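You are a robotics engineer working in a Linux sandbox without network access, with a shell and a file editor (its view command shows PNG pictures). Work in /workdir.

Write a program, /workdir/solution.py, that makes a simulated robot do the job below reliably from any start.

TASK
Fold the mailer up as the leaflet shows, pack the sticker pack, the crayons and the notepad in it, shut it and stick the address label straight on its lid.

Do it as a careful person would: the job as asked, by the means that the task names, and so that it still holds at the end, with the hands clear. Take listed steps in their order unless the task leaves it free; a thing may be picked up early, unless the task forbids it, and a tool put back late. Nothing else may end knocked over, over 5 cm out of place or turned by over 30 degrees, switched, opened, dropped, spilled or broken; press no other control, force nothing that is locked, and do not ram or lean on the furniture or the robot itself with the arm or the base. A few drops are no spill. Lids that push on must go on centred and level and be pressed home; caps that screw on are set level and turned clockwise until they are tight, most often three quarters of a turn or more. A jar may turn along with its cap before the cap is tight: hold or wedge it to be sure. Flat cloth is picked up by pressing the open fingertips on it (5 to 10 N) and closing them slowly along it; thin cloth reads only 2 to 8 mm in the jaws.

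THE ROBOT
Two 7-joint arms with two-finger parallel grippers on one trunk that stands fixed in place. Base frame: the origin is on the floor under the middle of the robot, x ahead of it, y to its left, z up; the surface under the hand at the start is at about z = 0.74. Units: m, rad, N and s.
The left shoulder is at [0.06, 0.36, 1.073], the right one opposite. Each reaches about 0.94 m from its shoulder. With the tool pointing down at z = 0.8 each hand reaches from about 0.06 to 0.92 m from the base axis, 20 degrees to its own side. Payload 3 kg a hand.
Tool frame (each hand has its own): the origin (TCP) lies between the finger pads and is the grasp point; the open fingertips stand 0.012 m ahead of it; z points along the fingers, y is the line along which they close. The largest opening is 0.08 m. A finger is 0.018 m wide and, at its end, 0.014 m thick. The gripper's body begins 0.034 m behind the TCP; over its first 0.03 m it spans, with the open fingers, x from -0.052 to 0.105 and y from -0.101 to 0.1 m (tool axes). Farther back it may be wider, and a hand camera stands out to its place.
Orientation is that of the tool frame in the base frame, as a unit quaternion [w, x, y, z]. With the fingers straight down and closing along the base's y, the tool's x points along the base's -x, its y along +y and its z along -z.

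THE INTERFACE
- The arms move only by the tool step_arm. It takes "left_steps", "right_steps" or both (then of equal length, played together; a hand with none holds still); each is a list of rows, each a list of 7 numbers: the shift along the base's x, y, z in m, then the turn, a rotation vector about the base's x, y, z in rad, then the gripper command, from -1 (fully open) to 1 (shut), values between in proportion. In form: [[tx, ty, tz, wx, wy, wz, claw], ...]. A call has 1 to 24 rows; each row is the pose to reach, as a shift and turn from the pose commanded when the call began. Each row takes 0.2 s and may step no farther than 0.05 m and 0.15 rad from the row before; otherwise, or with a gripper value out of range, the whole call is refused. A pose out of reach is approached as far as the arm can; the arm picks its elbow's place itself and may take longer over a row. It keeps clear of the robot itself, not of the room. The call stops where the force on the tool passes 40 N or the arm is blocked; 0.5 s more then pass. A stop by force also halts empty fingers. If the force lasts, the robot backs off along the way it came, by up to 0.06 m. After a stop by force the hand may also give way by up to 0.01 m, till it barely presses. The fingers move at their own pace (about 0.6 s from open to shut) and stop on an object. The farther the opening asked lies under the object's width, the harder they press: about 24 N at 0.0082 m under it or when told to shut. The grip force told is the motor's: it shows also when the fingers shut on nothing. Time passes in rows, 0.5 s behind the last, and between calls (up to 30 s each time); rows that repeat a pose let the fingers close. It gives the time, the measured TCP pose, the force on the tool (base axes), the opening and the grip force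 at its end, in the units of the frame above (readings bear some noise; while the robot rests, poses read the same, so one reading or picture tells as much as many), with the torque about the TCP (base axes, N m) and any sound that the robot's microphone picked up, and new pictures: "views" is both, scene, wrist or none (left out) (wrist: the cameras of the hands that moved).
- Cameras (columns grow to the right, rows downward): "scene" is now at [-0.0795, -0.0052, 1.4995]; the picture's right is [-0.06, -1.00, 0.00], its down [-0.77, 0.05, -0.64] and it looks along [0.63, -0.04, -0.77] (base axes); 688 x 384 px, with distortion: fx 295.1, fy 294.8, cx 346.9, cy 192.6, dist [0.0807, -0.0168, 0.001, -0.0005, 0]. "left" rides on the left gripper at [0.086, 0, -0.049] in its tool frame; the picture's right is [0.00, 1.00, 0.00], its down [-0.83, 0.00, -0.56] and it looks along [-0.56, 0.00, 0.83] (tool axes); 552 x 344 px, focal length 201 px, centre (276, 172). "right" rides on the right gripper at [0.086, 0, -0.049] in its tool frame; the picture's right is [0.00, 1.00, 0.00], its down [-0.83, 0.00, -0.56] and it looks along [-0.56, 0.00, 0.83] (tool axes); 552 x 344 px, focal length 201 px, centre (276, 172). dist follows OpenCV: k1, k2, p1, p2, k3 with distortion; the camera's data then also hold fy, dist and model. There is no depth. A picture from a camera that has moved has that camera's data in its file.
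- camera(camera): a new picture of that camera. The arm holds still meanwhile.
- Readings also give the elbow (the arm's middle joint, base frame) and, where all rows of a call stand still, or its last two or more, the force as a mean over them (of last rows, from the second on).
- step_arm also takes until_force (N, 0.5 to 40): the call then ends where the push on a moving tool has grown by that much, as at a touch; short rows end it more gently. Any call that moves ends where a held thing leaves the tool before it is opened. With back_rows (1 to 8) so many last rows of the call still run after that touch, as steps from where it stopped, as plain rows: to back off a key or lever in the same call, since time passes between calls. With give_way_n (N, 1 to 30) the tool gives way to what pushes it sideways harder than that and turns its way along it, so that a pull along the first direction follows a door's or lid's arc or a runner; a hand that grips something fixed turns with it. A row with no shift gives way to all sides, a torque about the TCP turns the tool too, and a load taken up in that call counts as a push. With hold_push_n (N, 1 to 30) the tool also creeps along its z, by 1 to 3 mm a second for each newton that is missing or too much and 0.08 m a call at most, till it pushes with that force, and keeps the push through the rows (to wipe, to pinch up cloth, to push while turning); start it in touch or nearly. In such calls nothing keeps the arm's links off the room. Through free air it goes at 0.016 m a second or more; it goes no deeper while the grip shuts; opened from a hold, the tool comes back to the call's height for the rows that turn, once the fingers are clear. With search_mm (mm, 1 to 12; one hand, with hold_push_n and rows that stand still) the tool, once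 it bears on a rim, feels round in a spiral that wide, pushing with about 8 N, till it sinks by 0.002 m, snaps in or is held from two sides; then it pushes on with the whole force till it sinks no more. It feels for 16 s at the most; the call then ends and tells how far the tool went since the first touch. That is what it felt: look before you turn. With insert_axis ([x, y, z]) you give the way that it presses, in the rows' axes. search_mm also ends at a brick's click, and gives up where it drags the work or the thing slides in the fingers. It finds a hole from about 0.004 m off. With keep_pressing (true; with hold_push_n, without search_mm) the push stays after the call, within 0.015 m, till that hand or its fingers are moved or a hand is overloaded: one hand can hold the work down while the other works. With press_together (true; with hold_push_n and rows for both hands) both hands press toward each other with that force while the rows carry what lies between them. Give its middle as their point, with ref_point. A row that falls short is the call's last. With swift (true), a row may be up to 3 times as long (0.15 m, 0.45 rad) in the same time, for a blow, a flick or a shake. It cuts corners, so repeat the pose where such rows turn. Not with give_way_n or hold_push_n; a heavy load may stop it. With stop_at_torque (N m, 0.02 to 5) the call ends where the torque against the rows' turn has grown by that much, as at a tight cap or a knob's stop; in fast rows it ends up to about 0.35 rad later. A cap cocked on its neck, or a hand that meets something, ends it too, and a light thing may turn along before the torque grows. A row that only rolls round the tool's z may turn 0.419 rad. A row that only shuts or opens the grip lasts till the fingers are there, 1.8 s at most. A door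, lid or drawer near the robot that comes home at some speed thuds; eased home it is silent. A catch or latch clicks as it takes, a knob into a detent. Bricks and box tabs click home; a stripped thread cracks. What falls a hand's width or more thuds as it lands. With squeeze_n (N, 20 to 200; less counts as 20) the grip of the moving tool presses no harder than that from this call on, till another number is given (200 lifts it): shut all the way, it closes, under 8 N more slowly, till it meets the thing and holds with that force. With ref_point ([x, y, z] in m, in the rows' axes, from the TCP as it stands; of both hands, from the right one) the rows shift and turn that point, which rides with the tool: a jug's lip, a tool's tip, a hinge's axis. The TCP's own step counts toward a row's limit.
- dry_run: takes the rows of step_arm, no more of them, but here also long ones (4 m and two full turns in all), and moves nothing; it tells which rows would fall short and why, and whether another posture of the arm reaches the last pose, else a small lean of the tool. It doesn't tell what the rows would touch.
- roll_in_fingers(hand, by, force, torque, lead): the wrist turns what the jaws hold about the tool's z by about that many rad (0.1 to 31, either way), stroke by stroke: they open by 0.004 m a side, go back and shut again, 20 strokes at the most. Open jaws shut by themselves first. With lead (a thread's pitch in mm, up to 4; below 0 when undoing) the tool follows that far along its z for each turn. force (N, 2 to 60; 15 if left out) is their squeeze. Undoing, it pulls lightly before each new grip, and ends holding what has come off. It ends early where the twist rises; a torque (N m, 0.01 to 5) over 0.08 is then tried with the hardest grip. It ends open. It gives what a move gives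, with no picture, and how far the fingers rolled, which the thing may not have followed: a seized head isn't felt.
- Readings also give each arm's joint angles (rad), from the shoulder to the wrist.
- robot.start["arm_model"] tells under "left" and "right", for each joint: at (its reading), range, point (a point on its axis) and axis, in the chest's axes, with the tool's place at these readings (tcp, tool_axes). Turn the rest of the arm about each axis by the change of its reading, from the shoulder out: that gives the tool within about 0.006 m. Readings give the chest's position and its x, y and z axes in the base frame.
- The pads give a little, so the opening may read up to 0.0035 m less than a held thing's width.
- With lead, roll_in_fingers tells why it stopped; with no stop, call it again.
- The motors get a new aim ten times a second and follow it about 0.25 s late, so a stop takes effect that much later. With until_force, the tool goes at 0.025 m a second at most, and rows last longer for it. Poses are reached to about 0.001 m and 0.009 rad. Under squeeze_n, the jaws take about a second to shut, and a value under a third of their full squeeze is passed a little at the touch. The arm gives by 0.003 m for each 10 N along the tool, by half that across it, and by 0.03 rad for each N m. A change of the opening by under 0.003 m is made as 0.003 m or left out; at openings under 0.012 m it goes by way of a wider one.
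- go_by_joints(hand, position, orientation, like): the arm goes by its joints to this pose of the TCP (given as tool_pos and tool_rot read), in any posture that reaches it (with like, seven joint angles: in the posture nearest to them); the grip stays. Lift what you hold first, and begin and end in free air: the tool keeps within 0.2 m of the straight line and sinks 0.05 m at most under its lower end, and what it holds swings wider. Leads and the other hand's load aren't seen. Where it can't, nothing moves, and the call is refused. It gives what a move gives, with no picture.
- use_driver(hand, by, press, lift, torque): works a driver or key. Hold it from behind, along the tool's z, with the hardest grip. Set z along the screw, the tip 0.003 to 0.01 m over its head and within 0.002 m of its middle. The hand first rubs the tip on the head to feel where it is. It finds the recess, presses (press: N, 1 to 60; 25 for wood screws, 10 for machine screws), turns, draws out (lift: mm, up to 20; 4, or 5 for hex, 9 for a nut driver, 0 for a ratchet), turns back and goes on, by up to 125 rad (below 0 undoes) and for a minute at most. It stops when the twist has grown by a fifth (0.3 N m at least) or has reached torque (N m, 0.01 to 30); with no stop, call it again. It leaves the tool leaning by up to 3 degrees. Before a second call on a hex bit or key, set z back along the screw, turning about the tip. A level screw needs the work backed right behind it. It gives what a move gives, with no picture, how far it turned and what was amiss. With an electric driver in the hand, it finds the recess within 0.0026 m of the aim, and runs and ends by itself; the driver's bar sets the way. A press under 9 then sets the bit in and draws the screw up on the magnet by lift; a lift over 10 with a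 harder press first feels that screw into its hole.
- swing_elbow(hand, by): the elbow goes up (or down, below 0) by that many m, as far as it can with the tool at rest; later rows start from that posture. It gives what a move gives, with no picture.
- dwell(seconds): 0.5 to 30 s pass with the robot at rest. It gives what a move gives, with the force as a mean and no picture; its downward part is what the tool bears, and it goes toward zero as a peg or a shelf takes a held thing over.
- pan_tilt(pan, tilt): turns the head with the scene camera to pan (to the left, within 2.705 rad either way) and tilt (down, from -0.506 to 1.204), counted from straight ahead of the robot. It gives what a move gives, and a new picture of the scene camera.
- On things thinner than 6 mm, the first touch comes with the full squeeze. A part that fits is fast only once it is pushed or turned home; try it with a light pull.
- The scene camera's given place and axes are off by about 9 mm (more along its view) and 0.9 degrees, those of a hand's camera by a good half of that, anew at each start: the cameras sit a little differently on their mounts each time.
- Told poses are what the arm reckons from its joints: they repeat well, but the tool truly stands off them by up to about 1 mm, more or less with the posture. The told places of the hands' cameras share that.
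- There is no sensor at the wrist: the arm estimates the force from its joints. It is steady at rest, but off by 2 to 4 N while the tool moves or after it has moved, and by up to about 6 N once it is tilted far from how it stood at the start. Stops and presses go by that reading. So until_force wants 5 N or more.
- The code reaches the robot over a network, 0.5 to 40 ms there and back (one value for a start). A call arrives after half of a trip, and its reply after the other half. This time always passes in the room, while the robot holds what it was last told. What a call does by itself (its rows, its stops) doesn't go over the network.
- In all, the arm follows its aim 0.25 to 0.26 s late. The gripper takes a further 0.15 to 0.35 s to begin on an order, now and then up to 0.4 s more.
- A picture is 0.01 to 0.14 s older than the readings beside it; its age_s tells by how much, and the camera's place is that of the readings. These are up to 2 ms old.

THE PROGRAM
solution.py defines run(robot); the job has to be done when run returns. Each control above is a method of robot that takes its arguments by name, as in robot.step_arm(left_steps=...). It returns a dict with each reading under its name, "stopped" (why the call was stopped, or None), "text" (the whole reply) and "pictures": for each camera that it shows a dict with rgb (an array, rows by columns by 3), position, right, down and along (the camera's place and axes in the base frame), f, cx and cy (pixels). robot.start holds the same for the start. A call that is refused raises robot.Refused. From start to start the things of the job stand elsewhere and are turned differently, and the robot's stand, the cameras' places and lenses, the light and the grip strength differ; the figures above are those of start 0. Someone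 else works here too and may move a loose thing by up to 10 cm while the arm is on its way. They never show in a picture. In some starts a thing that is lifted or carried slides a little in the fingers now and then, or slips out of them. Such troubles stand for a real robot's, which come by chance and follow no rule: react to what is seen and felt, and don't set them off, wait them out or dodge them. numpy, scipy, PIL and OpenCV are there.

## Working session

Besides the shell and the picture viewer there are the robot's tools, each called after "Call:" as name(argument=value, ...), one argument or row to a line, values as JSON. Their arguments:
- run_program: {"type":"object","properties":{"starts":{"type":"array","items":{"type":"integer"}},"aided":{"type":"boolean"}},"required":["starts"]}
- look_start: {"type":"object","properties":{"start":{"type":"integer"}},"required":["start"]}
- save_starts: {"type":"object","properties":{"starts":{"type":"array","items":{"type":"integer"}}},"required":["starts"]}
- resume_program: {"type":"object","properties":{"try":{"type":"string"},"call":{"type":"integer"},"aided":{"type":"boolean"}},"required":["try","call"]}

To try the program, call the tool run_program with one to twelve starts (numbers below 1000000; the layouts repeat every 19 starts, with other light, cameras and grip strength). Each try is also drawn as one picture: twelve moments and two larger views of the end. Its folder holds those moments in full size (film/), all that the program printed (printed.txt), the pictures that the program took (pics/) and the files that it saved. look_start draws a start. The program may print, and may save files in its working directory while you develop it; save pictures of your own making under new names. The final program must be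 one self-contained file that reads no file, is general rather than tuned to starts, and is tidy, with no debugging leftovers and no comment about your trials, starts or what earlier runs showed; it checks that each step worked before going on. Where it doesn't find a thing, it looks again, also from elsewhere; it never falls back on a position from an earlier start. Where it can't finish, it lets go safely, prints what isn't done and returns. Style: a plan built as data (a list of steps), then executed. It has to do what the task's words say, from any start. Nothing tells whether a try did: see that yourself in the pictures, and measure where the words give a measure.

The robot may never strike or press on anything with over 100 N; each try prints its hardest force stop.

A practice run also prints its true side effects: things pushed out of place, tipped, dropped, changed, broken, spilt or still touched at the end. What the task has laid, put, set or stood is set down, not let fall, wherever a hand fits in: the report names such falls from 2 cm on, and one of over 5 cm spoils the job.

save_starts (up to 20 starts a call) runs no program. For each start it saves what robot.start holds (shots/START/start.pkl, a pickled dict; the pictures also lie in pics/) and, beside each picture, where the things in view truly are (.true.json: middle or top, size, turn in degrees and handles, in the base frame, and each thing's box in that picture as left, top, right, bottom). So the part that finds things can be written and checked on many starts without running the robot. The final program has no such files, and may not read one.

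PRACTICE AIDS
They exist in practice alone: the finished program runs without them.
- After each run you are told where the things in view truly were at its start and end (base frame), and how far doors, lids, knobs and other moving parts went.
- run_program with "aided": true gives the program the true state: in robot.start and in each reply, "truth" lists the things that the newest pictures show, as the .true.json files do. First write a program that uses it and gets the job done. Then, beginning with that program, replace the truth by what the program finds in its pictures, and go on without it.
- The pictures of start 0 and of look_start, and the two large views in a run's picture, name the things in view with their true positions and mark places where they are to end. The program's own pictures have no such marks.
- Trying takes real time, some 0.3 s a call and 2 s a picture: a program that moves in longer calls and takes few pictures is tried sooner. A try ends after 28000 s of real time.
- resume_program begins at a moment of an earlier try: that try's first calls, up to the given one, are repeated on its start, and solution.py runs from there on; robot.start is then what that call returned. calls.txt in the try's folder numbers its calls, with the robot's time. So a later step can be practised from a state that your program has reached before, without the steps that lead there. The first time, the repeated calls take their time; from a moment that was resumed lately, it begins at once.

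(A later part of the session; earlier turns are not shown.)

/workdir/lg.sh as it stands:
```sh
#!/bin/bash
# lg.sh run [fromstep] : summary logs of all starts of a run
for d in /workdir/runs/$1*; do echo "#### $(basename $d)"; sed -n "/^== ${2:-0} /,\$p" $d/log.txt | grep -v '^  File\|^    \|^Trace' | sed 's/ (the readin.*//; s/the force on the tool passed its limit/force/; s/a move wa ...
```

Call:
run_program(
  starts=[0,1,11,14],
  aided=true,
)

```text
start 0: the program ran to its end; ended at 559 s after 434 calls; force stops 0; side effects: mailer right dust is still touched; mailer left dust is still touched; picture: runs/056_start0/film.png
truly, at the start (base frame, m): mailer middle [0.471, -0.109, 0.741], turned -103.0 degrees; sticker pack middle [0.639, 0.254, 0.752], turned -17.0 degrees; mailer inside top [0.475, -0.11, 0.743], turned -103.0 degrees; crayons middle [0.662, 0.329, 0.753], turned -15.0 degrees; notepad middle [0.616, 0.176, 0.752], turned -18.0 degrees; address label middle [0.531, -0.439, 0.815], turned -89.0 degrees; order tray middle [0.64, 0.255, 0.745], turned -17.0 degrees; mailer left inner wall middle [0.516, 0.078, 0.741], turned to 0.0 degrees (shut 90.0, open 0.0); mailer right wall top middle [0.434, -0.264, 0.741], turned to 0.0 degrees (shut 90.0, open 0.0); mailer right outer wall middle [0.441, -0.233, 0.741], turned to -0.0 degrees (shut 90.0, open 0.0); mailer right back ear middle [0.527, -0.247, 0.741], turned to 0.0 degrees (shut 90.0, open 0.0); mailer right inner wall middle [0.426, -0.295, 0.741], turned to 0.0 degrees (shut 90.0, open 0.0); mailer left wall top middle [0.508, 0.047, 0.741], turned to 0.0 degrees (shut 90.0, open 0.0); mailer right front ear middle [0.358, -0.206, 0.741], turned to -0.0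 degrees (shut 90.0, open 0.0); mailer right lid wing middle [0.616, -0.255, 0.741], turned to 0.0 degrees (shut 90.0, open 0.0); label feeder middle [0.572, -0.438, 0.777], turned -89.0 degrees
truly, at the end (base frame, m): mailer middle [0.422, 0.009, 0.742], turned -89.0 degrees; sticker pack middle [0.427, -0.031, 0.752], turned 1.0 degrees; mailer inside top [0.426, 0.009, 0.743], turned -89.0 degrees; crayons middle [0.425, 0.049, 0.752], turned 0.0 degrees; notepad middle [0.426, -0.033, 0.768], turned 1.0 degrees; address label middle [0.531, -0.439, 0.815], turned -89.0 degrees; mailer right lid wing middle [0.478, -0.098, 0.858], turned to 0.9 degrees (shut 90.0, open 0.0); mailer left lid wing middle [0.474, 0.118, 0.858], turned to 5.3 degrees (shut 90.0, open 0.0); mailer left wall top middle [0.421, 0.105, 0.799], turned to 94.9 degrees (shut 90.0, open 0.0); mailer right wall top middle [0.423, -0.086, 0.799], turned to 95.0 degrees (shut 90.0, open 0.0); mailer lid middle [0.477, 0.01, 0.857], turned to 4.1 degrees (shut 90.0, open 0.0); mailer left outer wall middle [0.421, 0.108, 0.771], turned to 89.5 degrees (shut 90.0, open 0.0); mailer right outer wall middle [0.423, -0.089, 0.771], turned to 89.5 degrees (shut 90.0, open 0.0); mailer left inner wall middle [0.421, 0.101, 0.77], turned to 84.4 degrees (shut 90.0, open 0.0); mailer right inner wall middle [0.423, -0.082, 0.77], turned to 84.3 degrees (shut 90.0, open 0.0); mailer tuck flap middle [0.471, 0.01, 0.939], turned to -0.7 degrees (shut 90.0, open 0.0)
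truly, parts that move: mailer left inner wall turns from 90 (shut) to 0 (open) degrees: 0 at the start, 0 to 109.4 on the way, 84.4 at the end; mailer right wall top turns from 90 (shut) to 0 (open) degrees: 0 at the start, 0 to 99.2 on the way, 95 at the end; mailer right outer wall turns from 90 (shut) to 0 (open) degrees: -0 at the start, -0 to 90.2 on the way, 89.5 at the end; mailer right back ear turns from 90 (shut) to 0 (open) degrees: 0 at the start, -1 to 158.1 on the way, 89.5 at the end; mailer right inner wall turns from 90 (shut) to 0 (open) degrees: 0 at the start, -0.1 to 98.4 on the way, 84.3 at the end; mailer left wall top turns from 90 (shut) to 0 (open) degrees: 0 at the start, -0.3 to 95.5 on the way, 94.9 at the end; mailer right front ear turns from 90 (shut) to 0 (open) degrees: -0 at the start, -3.6 to 152.3 on the way, 89.5 at the end; mailer right lid wing turns from 90 (shut) to 0 (open) degrees: 0 at the start, -8 to 42.8 on the way, 0.9 at the end
pack the crayons: the crayons is not between the fingers
tuck the lid's wings in: the lid stands at only 31 degrees
tuck the lid's wings in: a move was stopped: stopped in row 9 (left hand): the held thing left the tool; the commanded pose is now the measured one

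start 1: the program ran to its end; ended at 462 s after 306 calls; force stops 0; side effects: mailer front is still touched; picture: runs/056_start1/film.png
truly, at the start (base frame, m): mailer middle [0.597, -0.021, 0.741], turned -78.0 degrees; sticker pack middle [0.699, 0.448, 0.752], turned 62.0 degrees; mailer inside top [0.601, -0.02, 0.743], turned -78.0 degrees; crayons middle [0.629, 0.486, 0.753], turned 63.0 degrees; notepad middle [0.77, 0.41, 0.752], turned 60.0 degrees; address label middle [0.704, -0.296, 0.815], turned -95.0 degrees; mailer right front ear middle [0.538, -0.158, 0.741], turned to -0.0 degrees (shut 90.0, open 0.0); mailer front wall middle [0.512, -0.04, 0.741], turned to 0.0 degrees (shut 90.0, open 0.0); mailer right outer wall middle [0.624, -0.146, 0.741], turned to -0.0 degrees (shut 90.0, open 0.0); mailer right wall top middle [0.631, -0.177, 0.741], turned to 0.0 degrees (shut 90.0, open 0.0); mailer right inner wall middle [0.638, -0.208, 0.741], turned to 0.0 degrees (shut 90.0, open 0.0); mailer right back ear middle [0.708, -0.121, 0.741], turned to 0.0 degrees (shut 90.0, open 0.0); mailer left inner wall middle [0.557, 0.166, 0.741], turned to 0.0 degrees (shut 90.0, open 0.0); mailer back wall middle [0.684, -0.002, 0.741], turned to -0.0 degrees (shut 90.0, open 0.0); mailer left front ear middle [0.487, 0.079, 0.741], turned to -0.0 degrees (shut 90.0, open 0.0); mailer left wall top middle [0.564, 0.135, 0.741], turned to 0.0 degrees (shut 90.0, open 0.0)
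truly, at the end (base frame, m): mailer middle [0.509, -0.002, 0.744], turned -89.0 degrees; mailer inside top [0.513, -0.002, 0.745], turned -89.0 degrees; address label middle [0.704, -0.296, 0.815], turned -95.0 degrees; mailer left inner wall middle [0.508, 0.09, 0.772], turned to 99.3 degrees (shut 90.0, open 0.0); mailer left wall top middle [0.508, 0.095, 0.8], turned to 79.8 degrees (shut 90.0, open 0.0); mailer left outer wall middle [0.508, 0.098, 0.771], turned to 89.6 degrees (shut 90.0, open 0.0); mailer front wall middle [0.45, -0.002, 0.773], turned to 89.6 degrees (shut 90.0, open 0.0); mailer left lid wing middle [0.561, 0.11, 0.857], turned to -0.0 degrees (shut 90.0, open 0.0); mailer back wall middle [0.568, 0.0, 0.773], turned to 89.5 degrees (shut 90.0, open 0.0); mailer lid middle [0.562, 0.002, 0.859], turned to 7.0 degrees (shut 90.0, open 0.0); mailer right front ear middle [0.477, -0.1, 0.774], turned to 81.0 degrees (shut 90.0, open 0.0); mailer tuck flap middle [0.553, 0.004, 0.941], turned to 0.4 degrees (shut 90.0, open 0.0); mailer right back ear middle [0.544, -0.099, 0.774], turned to 81.8 degrees (shut 90.0, open 0.0); mailer right outer wall middle [0.511, -0.128, 0.754], turned to 13.6 degrees (shut 90.0, open 0.0); mailer right inner wall middle [0.511, -0.135, 0.788], turned to 34.2 degrees (shut 90.0, open 0.0); mailer right lid wing middle [0.564, -0.106, 0.863], turned to -1.4 degrees (shut 90.0, open 0.0)
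truly, parts that move: mailer right front ear turns from 90 (shut) to 0 (open) degrees: -0 at the start, -0.5 to 154 on the way, 81 at the end; mailer front wall turns from 90 (shut) to 0 (open) degrees: 0 at the start, -3.9 to 134.4 on the way, 89.6 at the end; mailer right outer wall turns from 90 (shut) to 0 (open) degrees: -0 at the start, -3.1 to 90.2 on the way, 13.6 at the end; mailer right wall top turns from 90 (shut) to 0 (open) degrees: 0 at the start, -0.4 to 149.8 on the way, 84.8 at the end; mailer right inner wall turns from 90 (shut) to 0 (open) degrees: 0 at the start, -26.9 to 110.6 on the way, 34.2 at the end; mailer right back ear turns from 90 (shut) to 0 (open) degrees: 0 at the start, -11.3 to 156.2 on the way, 81.8 at the end; mailer left inner wall turns from 90 (shut) to 0 (open) degrees: 0 at the start, -0.1 to 107.6 on the way, 99.3 at the end; mailer back wall turns from 90 (shut) to 0 (open) degrees: -0 at the start, -1.1 to 141.4 on the way, 89.5 at the end
roll the right side over the ears: the tabs have not both clicked in
roll the right side over the ears: the right outer wall stands at only 17 degrees

start 11: the program ran to its end; ended at 550 s after 407 calls; force stops 0; side effects: none; picture: runs/056_start11/film.png
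truly, at the start (base frame, m): mailer middle [0.506, -0.071, 0.741], turned -89.0 degrees; sticker pack middle [0.72, 0.276, 0.752], turned -53.0 degrees; mailer inside top [0.51, -0.071, 0.743], turned -89.0 degrees; crayons middle [0.784, 0.323, 0.753], turned -52.0 degrees; notepad middle [0.656, 0.227, 0.752], turned -55.0 degrees; address label middle [0.579, -0.403, 0.815], turned -104.0 degrees; mailer right back ear middle [0.595, -0.191, 0.741], turned to 0.0 degrees (shut 90.0, open 0.0); mailer right lid wing middle [0.683, -0.177, 0.741], turned to 0.0 degrees (shut 90.0, open 0.0); mailer right outer wall middle [0.508, -0.199, 0.741], turned to -0.0 degrees (shut 90.0, open 0.0); mailer back wall middle [0.594, -0.07, 0.741], turned to -0.0 degrees (shut 90.0, open 0.0); mailer right wall top middle [0.509, -0.231, 0.741], turned to 0.0 degrees (shut 90.0, open 0.0); mailer lid middle [0.68, -0.068, 0.741], turned to -0.0 degrees (shut 90.0, open 0.0); mailer right inner wall middle [0.509, -0.263, 0.741], turned to 0.0 degrees (shut 90.0, open 0.0); mailer tuck flap middle [0.763, -0.067, 0.741], turned to -0.0 degrees (shut 90.0, open 0.0); mailer right front ear middle [0.421, -0.194, 0.741], turned to -0.0 degrees (shut 90.0, open 0.0); label feeder middle [0.619, -0.412, 0.777], turned -104.0 degrees
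truly, at the end (base frame, m): mailer middle [0.472, -0.046, 0.741], turned -95.0 degrees; sticker pack middle [0.47, -0.085, 0.751], turned -5.0 degrees; mailer inside top [0.476, -0.046, 0.743], turned -95.0 degrees; crayons middle [0.476, -0.005, 0.752], turned -4.0 degrees; notepad middle [0.47, -0.085, 0.768], turned -4.0 degrees; address label middle [0.579, -0.403, 0.815], turned -104.0 degrees; mailer left lid wing middle [0.533, 0.057, 0.858], turned to 0.0 degrees (shut 90.0, open 0.0); mailer right lid wing middle [0.516, -0.158, 0.858], turned to -1.4 degrees (shut 90.0, open 0.0); mailer left wall top middle [0.48, 0.049, 0.8], turned to 82.4 degrees (shut 90.0, open 0.0); mailer right wall top middle [0.464, -0.141, 0.8], turned to 80.1 degrees (shut 90.0, open 0.0); mailer left outer wall middle [0.48, 0.052, 0.771], turned to 89.6 degrees (shut 90.0, open 0.0); mailer right outer wall middle [0.464, -0.144, 0.771], turned to 89.6 degrees (shut 90.0, open 0.0); mailer right inner wall middle [0.464, -0.137, 0.772], turned to 99.1 degrees (shut 90.0, open 0.0); mailer left inner wall middle [0.48, 0.045, 0.772], turned to 96.8 degrees (shut 90.0, open 0.0); mailer tuck flap middle [0.514, -0.05, 0.939], turned to 0.5 degrees (shut 90.0, open 0.0); mailer lid middle [0.524, -0.05, 0.857], turned to 7.5 degrees (shut 90.0, open 0.0)
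truly, parts that move: mailer right back ear turns from 90 (shut) to 0 (open) degrees: 0 at the start, -1.1 to 156.6 on the way, 89.5 at the end; mailer right lid wing turns from 90 (shut) to 0 (open) degrees: 0 at the start, -9.5 to 0 on the way, -1.4 at the end; mailer right outer wall turns from 90 (shut) to 0 (open) degrees: -0 at the start, -0.1 to 90.4 on the way, 89.6 at the end; mailer back wall turns from 90 (shut) to 0 (open) degrees: -0 at the start, -2 to 141.1 on the way, 89.4 at the end; mailer right wall top turns from 90 (shut) to 0 (open) degrees: 0 at the start, 0 to 99.2 on the way, 80.1 at the end; mailer lid turns from 90 (shut) to 0 (open) degrees: -0 at the start, -1.2 to 26.8 on the way, 7.5 at the end; mailer right inner wall turns from 90 (shut) to 0 (open) degrees: 0 at the start, -0.1 to 110.6 on the way, 99.1 at the end; mailer tuck flap turns from 90 (shut) to 0 (open) degrees: -0 at the start, -0.1 to 0.7 on the way, 0.5 at the end
roll the right side over the ears: the tabs have not both clicked in
tuck the lid's wings in: the mailer is no longer where it was
tuck the lid's wings in: the mailer is no longer where it was

start 14: the program ran to its end; ended at 167 s after 116 calls; force stops 0; side effects: mailer flap is still touched; mailer right inner is still touched; picture: runs/056_start14/film.png
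truly, at the start (base frame, m): mailer middle [0.426, -0.086, 0.741], turned -104.0 degrees; sticker pack middle [0.486, 0.302, 0.752], turned 119.0 degrees; mailer inside top [0.43, -0.087, 0.743], turned -104.0 degrees; crayons middle [0.417, 0.265, 0.753], turned 120.0 degrees; notepad middle [0.557, 0.341, 0.752], turned 117.0 degrees; address label middle [0.556, -0.342, 0.815], turned -84.0 degrees; order tray middle [0.485, 0.302, 0.745], turned 119.0 degrees; mailer left inner wall middle [0.472, 0.1, 0.741], turned to 0.0 degrees (shut 90.0, open 0.0); mailer back wall middle [0.512, -0.107, 0.741], turned to -0.0 degrees (shut 90.0, open 0.0); mailer left wall top middle [0.464, 0.069, 0.741], turned to 0.0 degrees (shut 90.0, open 0.0); mailer right back ear middle [0.481, -0.224, 0.741], turned to 0.0 degrees (shut 90.0, open 0.0); mailer lid middle [0.595, -0.128, 0.741], turned to -0.0 degrees (shut 90.0, open 0.0); mailer right lid wing middle [0.571, -0.233, 0.741], turned to 0.0 degrees (shut 90.0, open 0.0); mailer right outer wall middle [0.395, -0.21, 0.741], turned to -0.0 degrees (shut 90.0, open 0.0); mailer left outer wall middle [0.457, 0.038, 0.741], turned to -0.0 degrees (shut 90.0, open 0.0); mailer right wall top middle [0.388, -0.241, 0.741], turned to 0.0 degrees (shut 90.0, open 0.0)
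truly, at the end (base frame, m): mailer middle [0.335, -0.136, 0.746], turned -75.0 degrees; sticker pack middle [0.486, 0.302, 0.752], turned 119.0 degrees; mailer inside top [0.339, -0.135, 0.748], turned -75.0 degrees; crayons middle [0.417, 0.265, 0.753], turned 120.0 degrees; notepad middle [0.557, 0.341, 0.752], turned 117.0 degrees; address label middle [0.556, -0.342, 0.815], turned -84.0 degrees; mailer right inner wall middle [0.385, -0.321, 0.741], turned to 0.4 degrees (shut 90.0, open 0.0); mailer tuck flap middle [0.402, -0.127, 0.943], turned to -21.2 degrees (shut 90.0, open 0.0); mailer right wall top middle [0.376, -0.29, 0.741], turned to -0.1 degrees (shut 90.0, open 0.0); mailer right outer wall middle [0.368, -0.259, 0.742], turned to 2.4 degrees (shut 90.0, open 0.0); mailer lid middle [0.394, -0.126, 0.862], turned to 2.5 degrees (shut 90.0, open 0.0); mailer right back ear middle [0.424, -0.238, 0.768], turned to -0.1 degrees (shut 90.0, open 0.0); mailer right front ear middle [0.304, -0.271, 0.768], turned to -1.2 degrees (shut 90.0, open 0.0); mailer left lid wing middle [0.365, -0.021, 0.868], turned to 0.0 degrees (shut 90.0, open 0.0); mailer back wall middle [0.393, -0.122, 0.775], turned to 88.5 degrees (shut 90.0, open 0.0); mailer left back ear middle [0.361, -0.005, 0.78], turned to 0.0 degrees (shut 90.0, open 0.0)
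truly, parts that move: mailer left inner wall turns from 90 (shut) to 0 (open) degrees: 0 at the start, -0.2 to 0 on the way, -0.2 at the end; mailer back wall turns from 90 (shut) to 0 (open) degrees: -0 at the start, -1.3 to 95.9 on the way, 88.5 at the end; mailer left wall top turns from 90 (shut) to 0 (open) degrees: 0 at the start, 0 to 0.4 on the way, 0.3 at the end; mailer right back ear turns from 90 (shut) to 0 (open) degrees: 0 at the start, -0.1 to 0.8 on the way, -0.1 at the end; mailer lid turns from 90 (shut) to 0 (open) degrees: -0 at the start, -0.6 to 11.9 on the way, 2.5 at the end; mailer right lid wing turns from 90 (shut) to 0 (open) degrees: 0 at the start, 0 to 0 on the way, 0 at the end; mailer right outer wall turns from 90 (shut) to 0 (open) degrees: -0 at the start, -0.7 to 2.4 on the way, 2.4 at the end; mailer left outer wall turns from 90 (shut) to 0 (open) degrees: -0 at the start, -0.2 to 0.1 on the way, 0.1 at the end
fold up the back wall: a move was stopped: it fell short
fold up the back wall: a move was stopped: it fell short
```

```bash
cd /workdir && ./lg.sh 056 0 220
```

```text
#### 056_start0
== 0 find the things on the table (call 0, t=0)
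  label err [ 2.  -1.3  0. ] y-0.3
== 1 lift the lid off the table (call 15, t=15)
  #31 t=36 at 0.384,-0.070,2 [0.17, 0.99]  || M[-0,-1,2 y-0.2 t0] bw~1
  #54 t=68 at 0.382,-0.070,2 [0.98] BW:20 L:2 || M[-0,-1,1 y0.1 t0] bw~20
== 2 fold up the front wall (call 54, t=68)
  #79 t=121 at 0.387,-0.069,-0 [0.92] FW:89 BW:18 L:2 B:20 || M[-1,3,22 y0.3 t20] bw~1
== 3 fold up the back wall (call 79, t=121)
  #107 t=182 at 0.380,-0.069,-2 [0.78] BW:84 L:11 || M[-0,-0,1 y0.2 t0] bw~83
== 4 fold in the right ears (call 107, t=182)
  #121 t=198 at 0.454,-0.008,0 [0.97] BW:80 L:10 || M[0,1,2 y-0.2 t0] BW=80 FW=90 L=10
  #141 t=235 at 0.456,-0.008,1 [0.98] RBE:84 RFE:78 BW:73 L:9 || M[-1,0,2 y-0.6 t0] BW=73 FW=90 L=9 RBE=83 RFE=80
== 5 fold in the left ears (call 141, t=235)
  #148 t=244 at 0.457,-0.007,0 [0.9] BW:74 L:8 || M[0,-1,1 y-0.1 t0] RFE=80
  #161 t=256 at 0.455,-0.030,10 [0.95] BW:73 L:10 || M[0,-2,1 y-0.5 t0] BW=73 FW=91 L=9 RBE=83 RFE=80
  #181 t=293 at 0.456,-0.031,10 [0.95] LBE:87 LFE:77 BW:71 L:9 || M[-0,-1,2 y-0.7 t0] BW=71 FW=90 LBE=83 LFE=78 L=9 RBE=83 RFE=80
== 6 roll the left side over the ears (call 181, t=293)
  #186 t=297 at 0.455,-0.000,0 [0.98] BW:72 L:8 || M[1,-1,1 y-0.3 t0] BW=71 FW=90 LBE=83 LFE=78 L=9 RBE=83 RFE=80
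205 t=336 roller:1140 l -95,-5,19 F -2,-4,17 o9.3 g18 | r 65,-58,38 F -4,-2,9 o2.8 g24  heard: click, click
  #212 t=343 at 0.455,-0.002,1 [0.97] LOW:87 BW:87 L:10 || M[-1,-1,2 y0.4 t0] BW=88 FW=90 LFE=90 LIWn=98 LOW=90 LWT=81 L=8 RBE=83 RFE=80
== 7 roll the right side over the ears (call 212, t=343)
  #219 t=351 at 0.454,-0.002,1 [0.97] BW:87 L:9 || M[-1,0,1 y0.3 t0] LIWn=98 LOW=90 LWT=81 RFE=80
  #233 t=363 at 0.474,0.001,0 [0.99] BW:87 L:10 || M[-0,1,2 y-0.4 t0] BW=88 FW=90 LIWn=98 LOW=90 LWT=81 L=8 RBE=83 RFE=80
248 t=393 roller:1140 l -78,-58,33 F 3,0,2 o2.8 g24 | r 96,-5,16 F 1,-0,10 o9.3 g20  heard: click, click
  #255 t=400 at 0.475,0.002,1 [0.97] ROW:88 BW:88 L:11 || M[0,1,2 y-0.1 t0] BW=89 FW=90 LIWn=98 LOW=90 LWT=81 L=8 RBE=90 RFE=90 RIWn=97 ROW=90 RWT=82
== 8 stand the box clear of the tray (call 255, t=400)
  #260 t=405 at 0.474,-0.099,-5 [0.94] BW:87 L:12 || M[1,-0,2 y-0.3 t0] BW=89 FW=90 LIWn=98 LOW=90 LWT=81 L=8 RFE=90 RIWn=97 ROW=90 RWT=82
  #267 t=412 at 0.475,-0.100,-5 [0.91] BW:89 L:9 || M[-0,-1,1 y0.0 t0] bw~89 LIWn=98 LOW=90 LWT=81 RBE=90 RFE=90 RIWn=97 ROW=90 RWT=82
== 9 pack the sticker pack (call 267, t=412)
  sticker pack err 0,-0,-9 y0
  sticker pack err -1,0,-9 y-0
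  #291 t=436 at 0.474,-0.106,-5 [0.9] BW:89 L:10 || M[-0,-0,1 y-0.2 t0] LWT=81 RIWn=96 RWT=84 stic[39,3,11 y-90 t0]
== 10 pack the crayons (call 291, t=436)
  crayons err 1,-1,-9 y1
  crayons err 0,0,-9 y0
  TROUBLE the crayons is not between the fingers
  #306 t=449 at 0.474,-0.106,-5 [0.93] BW:89 L:10 || M[-0,-0,1 y-0.3 t0] LWT=81 RIWn=96 RWT=84 stic[39,3,11 y-90 t0]
== 10 pack the crayons (call 306, t=449, AGAIN)
  crayons err -0,-2,-9 y-0
  crayons err -1,-0,-9 y0
  #332 t=473 at 0.474,-0.104,-5 [0.93] BW:89 L:10 || M[-0,-0,1 y-0.1 t0] cray[-38,2,12 y-89 t0] LIWn=97 LWT=82 RIWn=96 RWT=84 stic[39,3,11 y-90 t0]
== 11 pack the notepad (call 332, t=473)
  notepad err 0,2,-8 y-1
  notepad err 0,-0,-8 y0
  #356 t=496 at 0.473,-0.108,-4 [0.94] BW:89 L:9 || M[-1,-0,1 y0.3 t0] cray[-39,2,12 y-90 t0] LWT=82 RIWn=96 RWT=84 note[41,2,28 y-90 t0] stic[39,3,11 y89 t0]
== 12 stand the box clear for shutting (call 356, t=496)
  #370 t=509 at 0.474,0.001,0 [0.97] BW:88 L:11 || M[1,1,1 y-0.5 t0] cray[-39,2,12 y-90 t0] LIWn=97 LWT=82 L=8 RIWn=96 RWT=84 note[40,3,28 y-90 t0] stic[38,4,11 y-90 t0]
  #377 t=516 at 0.475,-0.000,0 [0.97] BW:88 L:11 || M[-0,0,1 y-0.4 t0] cray[-39,2,12 y-90 t0] LIWn=97 LWT=82 RIWn=96 RWT=84 note[40,2,28 y-90 t0] stic[38,3,11 y-90 t0]
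== 13 tuck the lid's wings in (call 377, t=516)
  #413 t=547 at 0.421,0.007,1 [0.55, 0.7] L:31 BW:89 || M[-1,-1,2 y0.1 t0] bw~91 cray[-40,3,12 y-90 t0] LIWn=84 LLW=12 LWT=95 RIWn=84 RLW=9 RWT=95 note[42,3,28 y-89 t0] stic[41,3,12 y-90 t0]
  TROUBLE the lid stands at only 31 degrees
  #420 t=550 at 0.421,0.008,1 [0.71] BW:88 L:32 || M[-0,-1,2 y-0.5 t0] cray[-40,3,12 y-90 t0] LIWn=84 LLW=12 LWT=95 RIWn=84 RLW=9 RWT=95 note[42,3,28 y-89 t0] stic[41,3,12 y-90 t0]
== 13 tuck the lid's wings in (call 420, t=550, AGAIN)
433 t=559 both:1242 l -116,52,136 F -1,1,0 o5.3 | r 115,52,136 F 1,-1,3 o3.7 g12 stopped in row 9 (left hand): the held thing left the tool; the commanded pose is now the  
  TROUBLE stopped in row 9 (left hand): the held thing left the tool; the commanded pose is now the measured one
END call 434 t=559 ["tuck the lid's wings in"]
#### 056_start1
== 0 find the things on the table (call 0, t=0)
  label err [1.3 0.5 0. ] y-0.4
== 1 lift the lid off the table (call 15, t=14)
  #30 t=31 at 0.542,-0.033,3 [0.99]  || M[0,2,2 y-0.4 t0] bw~-1
  #46 t=47 at 0.528,-0.031,-1 [0.99]  || M[-1,2,2 y-0.5 t0] bw~1
  #69 t=77 at 0.527,-0.030,-1 [0.98] BW:21 L:1 || M[-0,2,1 y-0.4 t0] bw~21
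== 2 fold up the front wall (call 69, t=77)
  #92 t=128 at 0.533,-0.029,-3 [1.0] FW:81 BW:19 L:1 B:20 || M[-0,6,22 y0.3 t20] bw~1
== 3 fold up the back wall (call 92, t=128)
  #119 t=191 at 0.532,-0.027,-2 [0.87] BW:85 L:11 || M[-0,1,2 y-0.2 t0]
== 4 fold in the right ears (call 119, t=191)
  #132 t=204 at 0.512,0.001,0 [0.98] BW:79 L:12 || M[0,3,2 y-0.3 t0] BW=80 FW=90 L=10
  #152 t=241 at 0.513,0.001,0 [0.99] RBE:83 RFE:78 BW:73 L:10 || M[-1,3,2 y-0.5 t0] BW=73 FW=90 L=10 RBE=82 RFE=81
== 5 fold in the left ears (call 152, t=241)
  #159 t=249 at 0.515,0.002,0 [0.76] BW:74 L:9 || M[-0,1,1 y-0.0 t0] RFE=81
  #171 t=260 at 0.513,0.001,0 [0.98] BW:72 L:11 || M[-0,2,1 y-0.0 t0] BW=73 FW=90 L=9 RBE=82 RFE=81
  #191 t=296 at 0.514,0.001,-0 [0.97] LBE:85 LFE:78 BW:72 L:10 || M[-0,2,1 y0.2 t0] BW=73 FW=90 LBE=83 LFE=81 L=9 RBE=82 RFE=81
== 6 roll the left side over the ears (call 191, t=296)
  #195 t=298 at 0.514,0.001,-0 [0.97] BW:72 L:11 || M[-0,2,1 y0.1 t0] BW=73 FW=90 LBE=83 LFE=81 L=9 RBE=82 RFE=81
214 t=339 roller:1140 l -95,-5,19 F -3,-4,18 o9.4 g17 | r 65,-58,38 F -4,2,4 o2.9 g28  heard: click, click
  #221 t=346 at 0.512,0.000,-0 [0.99] LOW:88 BW:86 L:13 || M[-1,2,2 y0.1 t0] BW=88 FW=90 LFE=90 LIWn=99 LWT=80 L=9 RBE=82 RFE=81
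== 7 roll the right side over the ears (call 221, t=346)
  #228 t=354 at 0.511,0.000,0 [0.98] BW:85 L:13 || M[0,3,1 y-0.1 t0] bw~88 LIWn=99 LOW=90 LWT=80 RBE=82 RFE=81
  #241 t=364 at 0.510,0.000,0 [1.0] BW:87 L:11 || M[0,2,2 y-0.5 t0] BW=88 FW=90 LIWn=99 LOW=90 LWT=80 L=9 RBE=82 RFE=81
  TROUBLE the tabs have not both clicked in
  #274 t=420 at 0.508,-0.000,1 [0.98] ROW:50 BW:86 L:10 || M[-0,3,1 y0.2 t0] bw~89 LIWn=99 LOW=90 LWT=80 RBE=85 RFE=87 RIWn=62 ROW=51 RWT=53
== 7 roll the right side over the ears (call 274, t=420, AGAIN)
  #287 t=431 at 0.507,0.000,1 [0.98] BW:86 L:11 || M[1,2,1 y-0.1 t0] BW=88 FW=90 LIWn=99 LOW=90 LWT=80 L=7 RBE=85 RFE=87 RIWn=62 ROW=50 RWT=53
  #306 t=462 at 0.507,0.001,1 [0.89] ROW:17 BW:87 L:10 || M[3,2,4 y-0.0 t1] BW=90 FW=90 LIWn=99 LOW=90 LWT=80 L=7 RBE=82 RFE=81 RIWn=34 ROW=14
  TROUBLE the right outer wall stands at only 17 degrees
END call 306 t=462 ['roll the right side over the ears']
#### 056_start11
== 0 find the things on the table (call 0, t=0)
  label err [ 1.4 -1.7  0. ] y-0.9
== 1 lift the lid off the table (call 15, t=13)
  #29 t=30 at 0.430,-0.051,-1 [0.17, 0.97]  || M[0,1,2 y-0.3 t0] bw~1
  #52 t=60 at 0.429,-0.051,-1 [0.97] BW:20 L:2 || M[0,1,2 y-0.0 t0] bw~20
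== 2 fold up the front wall (call 52, t=60)
  #75 t=111 at 0.434,-0.049,-4 [0.85] FW:79 BW:20 L:0 B:1 || M[1,-0,2 y-0.3 t1] bw~18
== 3 fold up the back wall (call 75, t=111)
  #103 t=174 at 0.428,-0.050,-5 [0.8] BW:84 L:10 || M[0,-0,1 y0.4 t0] bw~85
== 4 fold in the right ears (call 103, t=174)
  #117 t=188 at 0.472,0.000,0 [0.96] BW:80 L:9 || M[0,1,2 y-0.2 t0] BW=80 FW=90 L=10
  #137 t=224 at 0.473,0.000,0 [0.98] RBE:83 RFE:72 BW:76 L:8 || M[0,1,2 y-0.5 t0] BW=75 FW=90 L=10 RBE=82 RFE=80
== 5 fold in the left ears (call 137, t=224)
  #144 t=234 at 0.474,0.001,-0 [0.78] BW:76 L:9 || M[1,1,1 y0.1 t0] RFE=80
  #156 t=245 at 0.473,0.001,-0 [0.97] BW:75 L:9 || M[2,2,1 y0.3 t0] BW=75 FW=90 L=9 RBE=82 RFE=80
  #176 t=281 at 0.474,0.001,-0 [0.98] LBE:85 LFE:78 BW:74 L:7 || M[2,1,2 y0.4 t0] BW=73 FW=90 LBE=83 LFE=79 L=9 RBE=82 RFE=80
== 6 roll the left side over the ears (call 176, t=281)
  #180 t=283 at 0.474,0.001,-0 [0.97] BW:73 L:8 || M[2,1,2 y0.3 t0] BW=73 FW=90 LBE=83 LFE=79 L=9 RBE=82 RFE=80
199 t=324 roller:1140 l -95,-6,21 F -2,-7,24 o9.2 g21 | r 64,-59,38 F -3,1,6 o2.7 g34  heard: click, click
  #206 t=332 at 0.473,-0.001,-1 [0.99] LOW:87 BW:87 L:11 || M[-0,1,2 y0.7 t0] BW=88 FW=90 LFE=90 LIWn=99 LOW=90 LWT=80 L=10 RBE=82 RFE=80
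== 7 roll the right side over the ears (call 206, t=332)
  #213 t=340 at 0.472,-0.001,-0 [0.97] BW:87 L:11 || M[0,2,1 y0.4 t0] bw~90 LIWn=99 LOW=90 LWT=80 RBE=82 RFE=80
  #226 t=350 at 0.471,-0.002,0 [0.98] BW:88 L:10 || M[-1,2,2 y-0.2 t0] BW=88 FW=90 LIWn=99 LOW=90 LWT=80 L=10 RBE=82 RFE=80
242 t=382 roller:1140 l -78,-58,34 F 3,1,8 o2.7 g34 | r 93,-6,20 F -2,-8,30 o17.3 g19  
245 t=389 roller:1140 l -79,-59,34 F -2,1,8 o2.7 g34 | r 94,-5,17 F 7,-6,31 o13.3  
246 t=390 roller:1140 l -79,-59,34 F -2,1,8 o2.7 g34 | r 95,-5,17 F 5,-8,32 o10.9 g15  
247 t=391 roller:1140 l -79,-59,34 F -2,1,8 o2.7 g34 | r 95,-5,17 F 5,-8,35 o10.5 g17  
  TROUBLE the tabs have not both clicked in
  #260 t=409 at 0.470,-0.001,0 [0.95] ROW:88 BW:86 L:9 || M[1,1,1 y-0.3 t0] LIWn=99 LOW=90 LWT=80 RFE=90 RIWn=103 ROW=90 RWT=76
== 7 roll the right side over the ears (call 260, t=409, AGAIN)
  #273 t=419 at 0.469,-0.000,1 [0.94] BW:86 L:9 || M[2,2,1 y-0.5 t0] BW=88 FW=90 LIWn=99 LOW=90 LWT=80 L=7 RIWn=102 ROW=90 RWT=77
278 t=430 roller:1140 l -79,-57,34 F -3,1,9 o2.7 g34 | r 96,-5,20 F 5,-7,21 o9.2 g22  heard: click, click
  #286 t=439 at 0.469,-0.002,1 [0.96] ROW:87 BW:87 L:10 || M[1,2,2 y-0.7 t0] BW=89 FW=90 LIWn=99 LOW=90 LWT=80 L=7 RIWn=100 ROW=90 RWT=80
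== 8 stand the box clear of the tray (call 286, t=439)
  #291 t=443 at 0.472,-0.040,-5 [0.98] BW:88 L:9 || M[1,1,2 y-0.3 t0] BW=89 FW=90 LIWn=99 LOW=90 LWT=80 L=7 RIWn=100 ROW=90 RWT=80
  #298 t=451 at 0.472,-0.040,-5 [0.96] BW:88 L:9 || M[1,1,1 y-0.2 t0] LIWn=99 LOW=90 LWT=80 RIWn=100 ROW=90 RWT=80
== 9 pack the sticker pack (call 298, t=451)
  sticker pack err 2,-3,-9 y1
  sticker pack err 1,1,-9 y1
  #323 t=479 at 0.472,-0.045,-5 [0.96] BW:89 L:8 || M[0,1,1 y-0.1 t0] LIWn=99 LWT=80 RIWn=99 RWT=80 stic[39,1,11 y-90 t0]
== 10 pack the crayons (call 323, t=479)
  crayons err 1,-1,-9 y-3
  crayons err -0,-1,-9 y-0
  #350 t=507 at 0.472,-0.043,-5 [0.96] BW:89 L:8 || M[0,1,1 y0.4 t0] cray[-40,0,12 y-90 t0] LIWn=97 LWT=82 RIWn=99 RWT=80 stic[40,1,11 y-90 t0]
== 11 pack the notepad (call 350, t=507)
  notepad err 0,0,-8 y0
  notepad err 1,-0,-8 y0
  #376 t=532 at 0.471,-0.045,-5 [0.95] BW:89 L:8 || M[1,1,1 y-0.1 t0] cray[-41,0,12 y-89 t0] LIWn=97 LWT=82 RIWn=99 RWT=80 note[39,1,28 y-89 t0] stic[39,1,11 y-90 t0]
== 12 stand the box clear for shutting (call 376, t=532)
== 13 tuck the lid's wings in (call 376, t=532)
  TROUBLE the mailer is no longer where it was
  #398 t=547 at 0.471,-0.046,-5 [0.96] BW:89 L:8 || M[0,1,1 y-0.2 t0] cray[-41,0,12 y-89 t0] LIWn=97 LWT=82 RIWn=99 RWT=80 note[39,1,28 y-89 t0] stic[39,1,11 y-90 t0]
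== 13 tuck the lid's wings in (call 398, t=547, AGAIN)
  TROUBLE the mailer is no longer where it was
END call 407 t=550 ["tuck the lid's wings in"]
#### 056_start14
== 0 find the things on the table (call 0, t=0)
  label err [ 0.4 -1.3  0. ] y-0.1
== 1 lift the lid off the table (call 15, t=13)
  #31 t=32 at 0.379,-0.131,3 [0.98]  || M[-1,1,2 y0.1 t0] bw~-1
  #54 t=62 at 0.377,-0.131,3 [0.98] BW:20 L:2 || M[-0,1,2 y0.2 t0] bw~21
== 2 fold up the front wall (call 54, t=62)
  #77 t=114 at 0.383,-0.130,1 [0.85] FW:94 BW:18 L:2 B:19 || M[-1,4,22 y-0.5 t20] bw~1
== 3 fold up the back wall (call 77, t=114)
91 t=134 raise_back_wall:1012 l -15,40,181 F -1,9,-2 o0.0 g32 | r 188,-0,3 F 0,-2,18 o69.7  the right forearm leant on something, up to 10 N
92 t=135 raise_back_wall:1012 l -10,31,172 F -3,10,1 o0.0 g32 | r 188,-1,3 F 1,-2,21 o69.7  left hand out of reach, approached as far as the arm can: row 2 (row 2: the arm would meet the other arm; short by 0.009 m and 0
  TROUBLE it fell short
93 t=138 back_off:1349 l -11,36,173 F 1,5,-2 o29.6 | r 188,-1,3 F 0,-2,20 o69.7  the right forearm leant on something, up to 13 N
94 t=139 back_off:1350 l -42,64,244 F 0,-2,-2 o30.0 | r 188,-1,3 F -0,-4,21 o69.7  the right forearm leant on something, up to 9 N
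  #102 t=148 at 0.369,-0.129,4 [0.75] BW:44 L:-0 || M[-1,0,2 y-0.2 t0] bw~42
== 3 fold up the back wall (call 102, t=148, AGAIN)
115 t=166 raise_back_wall:1012 l -19,45,184 F -1,7,-2 o0.0 g31 | r 188,-0,3 F -2,-0,16 o70.9  the right forearm leant on something, up to 11 N
116 t=167 raise_back_wall:1012 l -12,34,176 F -6,6,1 o0.0 g31 | r 188,0,3 F 0,-2,19 o70.7  left hand out of reach, approached as far as the arm can: row 2 (row 2: the arm would meet the other arm; short by 0.007 m and 0.
  TROUBLE it fell short
END call 116 t=167 ['fold up the back wall']
```

```bash
cd /workdir && sed -n '/^== 13/,$p' runs/056_start0/full.txt | grep -v '^      q' | cut -c1-230; ls runs/056_start0/pics | tail -50 | grep png | tr '\n' ' '; cat vt.py; cat tools_montage.py
```

```text
== 13 tuck the lid's wings in (call 377, t=516)
378 t=518 approach:802 l -284,-14,190 F -1,-0,-1 o69.1 | r 283,-16,190 F -1,-1,1 o69.1  
      # 379 M[-0,0,1 y-0.4 t0] cray[-39,2,12 y-90 t0] LIWn=97 LWT=82 RIWn=96 RWT=84 note[40,2,28 y-90 t0] stic[38,3,11 y-90 t0]
380 t=520 approach:802 l -237,20,181 F -2,-1,-2 o58.0 | r 236,20,181 F 0,-2,2 o58.0  
      # 381 M[-0,0,1 y-0.4 t0] cray[-39,2,12 y-90 t0] LIWn=97 LWT=82 RIWn=96 RWT=84 note[40,2,28 y-90 t0] stic[38,3,11 y-90 t0]
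382 t=521 approach:802 l -206,43,174 F -0,-1,1 o49.9 | r 205,44,174 F 0,-1,0 o49.9  
      # 383 M[-0,0,1 y-0.4 t0] bw~90 cray[-39,2,12 y-90 t0] LIWn=97 LWT=82 L=8 RIWn=96 RWT=84 note[40,2,28 y-90 t0] stic[38,3,11 y-90 t0]
387 t=523 tuck_wings:1245 l -115,44,134 F -1,-1,-1 o49.9 | r 115,44,135 F -2,-0,-0 o49.9  
      # 388 M[-0,0,1 y-0.4 t0] bw~90 cray[-39,2,12 y-90 t0] LIWn=97 LWT=82 L=8 RIWn=96 RWT=84 note[40,2,28 y-90 t0] stic[38,3,11 y-90 t0]
389 t=524 both:1242 l -115,53,136 F -0,-1,-1 o6.2 | r 115,52,135 F -1,-0,1 o5.9  
      # 390 M[-0,0,1 y-0.4 t0] bw~89 cray[-40,3,12 y-90 t0] LIWn=97 LWT=82 L=6 RIWn=96 RWT=84 note[40,3,28 y-90 t0] stic[38,4,11 y-90 t0]
391 t=526 both:1242 l -114,42,135 F -5,-0,0 o7.4 g3 | r 113,43,135 F 1,1,0 o7.4 g4  
      # 392 M[-1,-4,2 y-0.4 t0] bw~89 cray[-40,3,12 y-90 t0] LIWn=97 LLW=12 LWT=82 L=7 RIWn=96 RLW=12 RWT=84 note[40,3,28 y-90 t0] stic[38,4,11 y-90 t0]
393 t=527 both:1242 l -108,34,135 F -4,-1,-1 o7.1 g2 | r 107,34,134 F 3,1,1 o6.8  
      # 394 M[-1,-2,2 y-0.4 t0] bw~90 cray[-39,2,12 y-90 t0] LIWn=97 LLW=35 LWT=82 L=7 RIWn=96 RLW=36 RWT=84 note[40,2,28 y-90 t0] stic[38,3,12 y-90 t0]
395 t=530 both:1242 l -106,32,135 F -5,1,-0 o7.4 g3 | r 105,32,135 F 5,0,2 o7.1 g2  
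      # 396 M[-1,-4,2 y-0.4 t0] bw~89 cray[-39,3,13 y-90 t0] LIWn=97 LLW=39 LWT=82 L=7 RIWn=96 RLW=40 RWT=84 note[40,3,28 y-90 t0] stic[38,4,12 y-90 t0]
397 t=531 both:1242 l -95,9,132 F -8,-2,1 o33.5 | r 95,10,131 F 9,3,2 o34.7 g2  
      # 398 M[7,-20,2 y5.6 t0] bw~90 cray[-40,2,12 y-90 t0] LIWn=97 LLW=17 LWT=82 L=10 RIWn=96 RLW=43 RWT=84 note[40,3,28 y-90 t0] stic[39,4,12 y-90 t0]
399 t=532 both:1242 l -90,-0,129 F -1,-0,-1 o44.6 | r 89,-1,129 F -1,-1,3 o44.0  
      # 400 M[3,-29,2 y4.6 t0] bw~91 cray[-40,2,12 y-90 t0] LIWn=97 LLW=17 LWT=82 L=13 RIWn=96 RLW=23 RWT=84 note[39,3,28 y-90 t0] stic[38,4,11 y-90 t0]
401 t=534 both:1242 l -88,-0,128 F -0,-0,-0 o44.6 | r 88,-0,128 F -1,-2,0 o46.8  
      # 402 M[2,-30,1 y4.6 t0] bw~91 cray[-39,1,12 y-90 t0] LIWn=97 LLW=17 LWT=82 L=10 RIWn=96 RLW=20 RWT=84 note[40,2,28 y-90 t0] stic[38,4,11 y-90 t0]
403 t=538 both:1242 l -90,-40,86 F -4,2,15 o46.2 g3 | r 90,-41,87 F 1,1,22 o45.9 g3  
      # 404 M[-1,-40,1 y-0.4 t0] bw~91 cray[-40,2,12 y-90 t0] LIWn=84 LWT=96 L=59 RIWn=84 RWT=96 note[39,4,28 y-90 t0] stic[38,5,11 y-90 t0]
405 t=540 tuck_wings:1251 l -134,-43,150 F 1,0,-1 o44.6 | r 133,-43,149 F -1,0,3 o45.0  
      # 406 M[-8,-55,2 y0.6 t0] bw~91 cray[-40,3,12 y-90 t0] LIWn=84 LLW=12 LWT=95 RIWn=84 RLW=9 RWT=95 note[42,3,28 y-89 t0] stic[41,3,12 y-90 t0]
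407 t=543 go_by_joints retire:719 l -381,-47,250 F 0,0,-1 o44.6 | r 133,-43,149 F 0,-0,2 o45.0  
408 t=546 go_by_joints retire:719 l -381,-47,250 F 1,1,-1 o44.6 | r 380,-52,250 F 0,0,-0 o45.0  
409 t=547 retire:721 l -330,-48,200 F -0,-1,0 o79.7 | r 329,-52,200 F 0,0,0 o80.0  
      # 410 M[-8,-55,2 y0.6 t0] bw~91 cray[-40,3,12 y-90 t0] LIWn=84 LLW=12 LWT=95 RIWn=84 RLW=9 RWT=95 note[42,3,28 y-89 t0] stic[41,3,12 y-90 t0]
  #413 t=547 at 0.421,0.007,1 [0.55, 0.7] L:31 BW:89 || M[-1,-1,2 y0.1 t0] bw~91 cray[-40,3,12 y-90 t0] LIWn=84 LLW=12 LWT=95 RIWn=84 RLW=9 RWT=95 note[42,3,28 y-89 t0] stic[41,3,12 y-90 t0]
  TROUBLE the lid stands at only 31 degrees
414 t=549 retire:721 l -330,4,200 F 0,0,-0 o79.7 | r 330,-6,200 F 1,0,-0 o80.0  
      # 415 M[-1,-1,2 y0.1 t0] cray[-40,3,12 y-90 t0] LIWn=84 LLW=12 LWT=95 RLW=9 RWT=95 note[42,3,28 y-89 t0] stic[41,3,12 y-90 t0]
416 t=550 retire:721 l -330,4,200 F 0,0,-0 o79.7 | r 330,-6,200 F 1,0,-0 o80.0  
      # 417 M[-1,-1,2 y0.1 t0] cray[-40,3,12 y-90 t0] LIWn=84 LLW=12 LWT=95 RLW=9 RWT=95 note[42,3,28 y-89 t0] stic[41,3,12 y-90 t0]
  #420 t=550 at 0.421,0.008,1 [0.71] BW:88 L:32 || M[-0,-1,2 y-0.5 t0] cray[-40,3,12 y-90 t0] LIWn=84 LLW=12 LWT=95 RIWn=84 RLW=9 RWT=95 note[42,3,28 y-89 t0] stic[41,3,12 y-90 t0]
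== 13 tuck the lid's wings in (call 420, t=550, AGAIN)
421 t=551 approach:802 l -283,11,187 F -2,-1,0 o68.5 | r 283,1,186 F 2,0,1 o68.8  
      # 422 M[-0,-1,2 y-0.5 t0] cray[-40,3,12 y-90 t0] LIWn=84 LLW=12 LWT=95 RIWn=84 RLW=9 RWT=95 note[42,3,28 y-89 t0] stic[41,3,12 y-90 t0]
423 t=552 approach:802 l -236,14,173 F -1,-0,1 o57.7 | r 237,10,173 F -0,-2,-1 o58.0  
      # 424 M[-0,-1,2 y-0.5 t0] cray[-40,3,12 y-90 t0] LIWn=84 LLW=12 LWT=95 RIWn=84 RLW=9 RWT=95 note[42,3,28 y-89 t0] stic[41,3,12 y-90 t0]
425 t=554 approach:802 l -205,16,165 F -1,-1,-1 o49.6 | r 205,16,164 F 1,-1,1 o49.9  
      # 426 M[-0,-1,2 y-0.5 t0] cray[-40,3,12 y-90 t0] LIWn=84 LLW=12 LWT=95 RIWn=84 RLW=9 RWT=95 note[42,3,28 y-89 t0] stic[41,3,12 y-90 t0]
427 t=556 swing_elbow approach:802 l -205,16,165 F 0,-0,-2 o49.6 | r 205,16,164 F 1,-0,1 o49.9  
431 t=557 tuck_wings:1245 l -115,15,124 F -1,0,0 o49.6 | r 114,16,124 F -1,-1,1 o49.9  
      # 432 M[-0,-1,2 y-0.5 t0] bw~91 cray[-40,3,12 y-90 t0] LIWn=84 LLW=12 LWT=95 L=29 RIWn=84 RLW=9 RWT=95 note[42,3,28 y-89 t0] stic[41,3,12 y-90 t0]
433 t=559 both:1242 l -116,52,136 F -1,1,0 o5.3 | r 115,52,136 F 1,-1,3 o3.7 g12 stopped in row 9 (left hand): the held thing left the tool; the commanded pose is now the  
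      # 434 M[-1,1,2 y-0.5 t0] bw~90 cray[-40,4,12 y89 t0] LIWn=84 LLW=5 LWT=95 L=4 RIWn=84 RWT=95 note[42,3,28 y-90 t0] stic[40,4,12 y-90 t0]
  TROUBLE a move was stopped: stopped in row 9 (left hand): the held thing left the tool; the commanded pose is now the measured one
END call 434 t=559 ["tuck the lid's wings in"]
417_scene.png 419_scene.png 421_scene.png 423_scene.png 425_scene.png 427_scene.png 429_scene.png 431_scene.png 435_scene.png 436_scene.png 437_left.png 438_right.png 440_scene.png 442_scene.png 443_scene.png 444_left.png 445_right.png 447_scene.png 449_scene.png 451_scene.png 453_scene.png 454_left.png 455_right.png 457_scene.png 459_scene.png exec(open('offline.py').read())
import time,os,viz
def pics_of(run):
    run=run if run.startswith('runs/') else glob.glob(f'runs/{run}*')[0]
    calls=[int(l.split()[0]) for l in open(run+'/calls.txt') if l.split()[-1] in('camera','pan_tilt')]
    files=[f for f in sorted(glob.glob(run+'/pics/*.png'),key=lambda f:int(os.path.basename(f).split('_')[0])) if not os.path.basename(f).startswith('000')]
    return list(zip(calls[len(calls)-len(files):],files))
def views_of(run,first=1,last=9999,mounts=None,cams=CAMERAS,gains=None):
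    out=[]; G=gains or {c:white_balance(viz.loadpic(next(f for n,f in pics_of(run) if c in os.path.basename(f))[:-4])) for c in cams}
    for n,f in pics_of(run):
        c=os.path.basename(f)[:-4].split('_')[1]
        if first<=n<=last and c in cams: v=View(c,viz.loadpic(f[:-4]),(mounts or {}).get(c,np.zeros(6)),G[c]); v.n=n; out.append(v)
    return out
def draw(views,frame,bends,cols=4,scale=1,out='tmp/a.png',extra=None):
    ims=[]
    for v in views:
        S=3; im=cv2.resize(np.clip(v.rgb,0,255).astype(np.uint8)[:,:,::-1],None,fx=S,fy=S,interpolation=cv2.INTER_CUBIC)
        P=lambda p:tuple(int(x) for x in np.clip((p+.5)*S-.5,-9999,9999))
        if frame:
            o=Outline(v,frame,bends,3); px=v.project(place_points(frame,fold(bends),o.numbers,o.points))
            for p,d in zip(px,o.offsets): cv2.circle(im,P(p),2,(0,160,0) if abs(d)<1.2 else (255,0,0),-1)
        for p in (v.project(np.array(extra)) if extra is not None else ()): cv2.circle(im,P(p),3,(0,0,255),-1)
        if v.camera=='scene':
            c=np.array(P(v.project(frame.world((0,60,60)) if frame else np.array([.5,0,.74])))); c=np.clip(c-(414,258),0,None); im=im[c[1]:c[1]+516,c[0]:c[0]+828]
        else: im=im[::-1,::-1]
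        ims.append(cv2.resize(im,(int(552*scale),int(344*scale)),interpolation=cv2.INTER_AREA))
    while len(ims)%cols: ims.append(np.zeros_like(ims[0]))
    cv2.imwrite(out,np.vstack([np.hstack(ims[i:i+cols]) for i in range(0,len(ims),cols)]))
import pickle,zlib
def state(run,name):
    st=pickle.loads(zlib.decompress(open(f'runs/{run}/state{name}.pkl','rb').read())); j=st['job']; j['mailer']=Frame(*j['mailer'][1:]); return j
import sys, cv2, numpy as np
def montage(files, cols, out, scale=1.0):
    ims=[cv2.imread(f) for f in files]
    h=max(i.shape[0] for i in ims); w=max(i.shape[1] for i in ims)
    rows=(len(ims)+cols-1)//cols
    M=np.zeros((rows*h,cols*w,3),np.uint8)
    for k,(i,f) in enumerate(zip(ims,files)):
        i=i.copy()
        cv2.putText(i,'/'.join(f.split('/')[-3:]).replace('pics/','').replace('.png',''),(3,12),0,0.45,(0,0,255),1)
        M[k//cols*h:k//cols*h+i.shape[0],k%cols*w:k%cols*w+i.shape[1]]=i
    if scale!=1: M=cv2.resize(M,None,fx=scale,fy=scale,interpolation=cv2.INTER_AREA if scale<1 else cv2.INTER_CUBIC)
    cv2.imwrite(out,M)
if __name__=='__main__':
    montage(sys.argv[4:],int(sys.argv[1]),sys.argv[3],float(sys.argv[2]))
```

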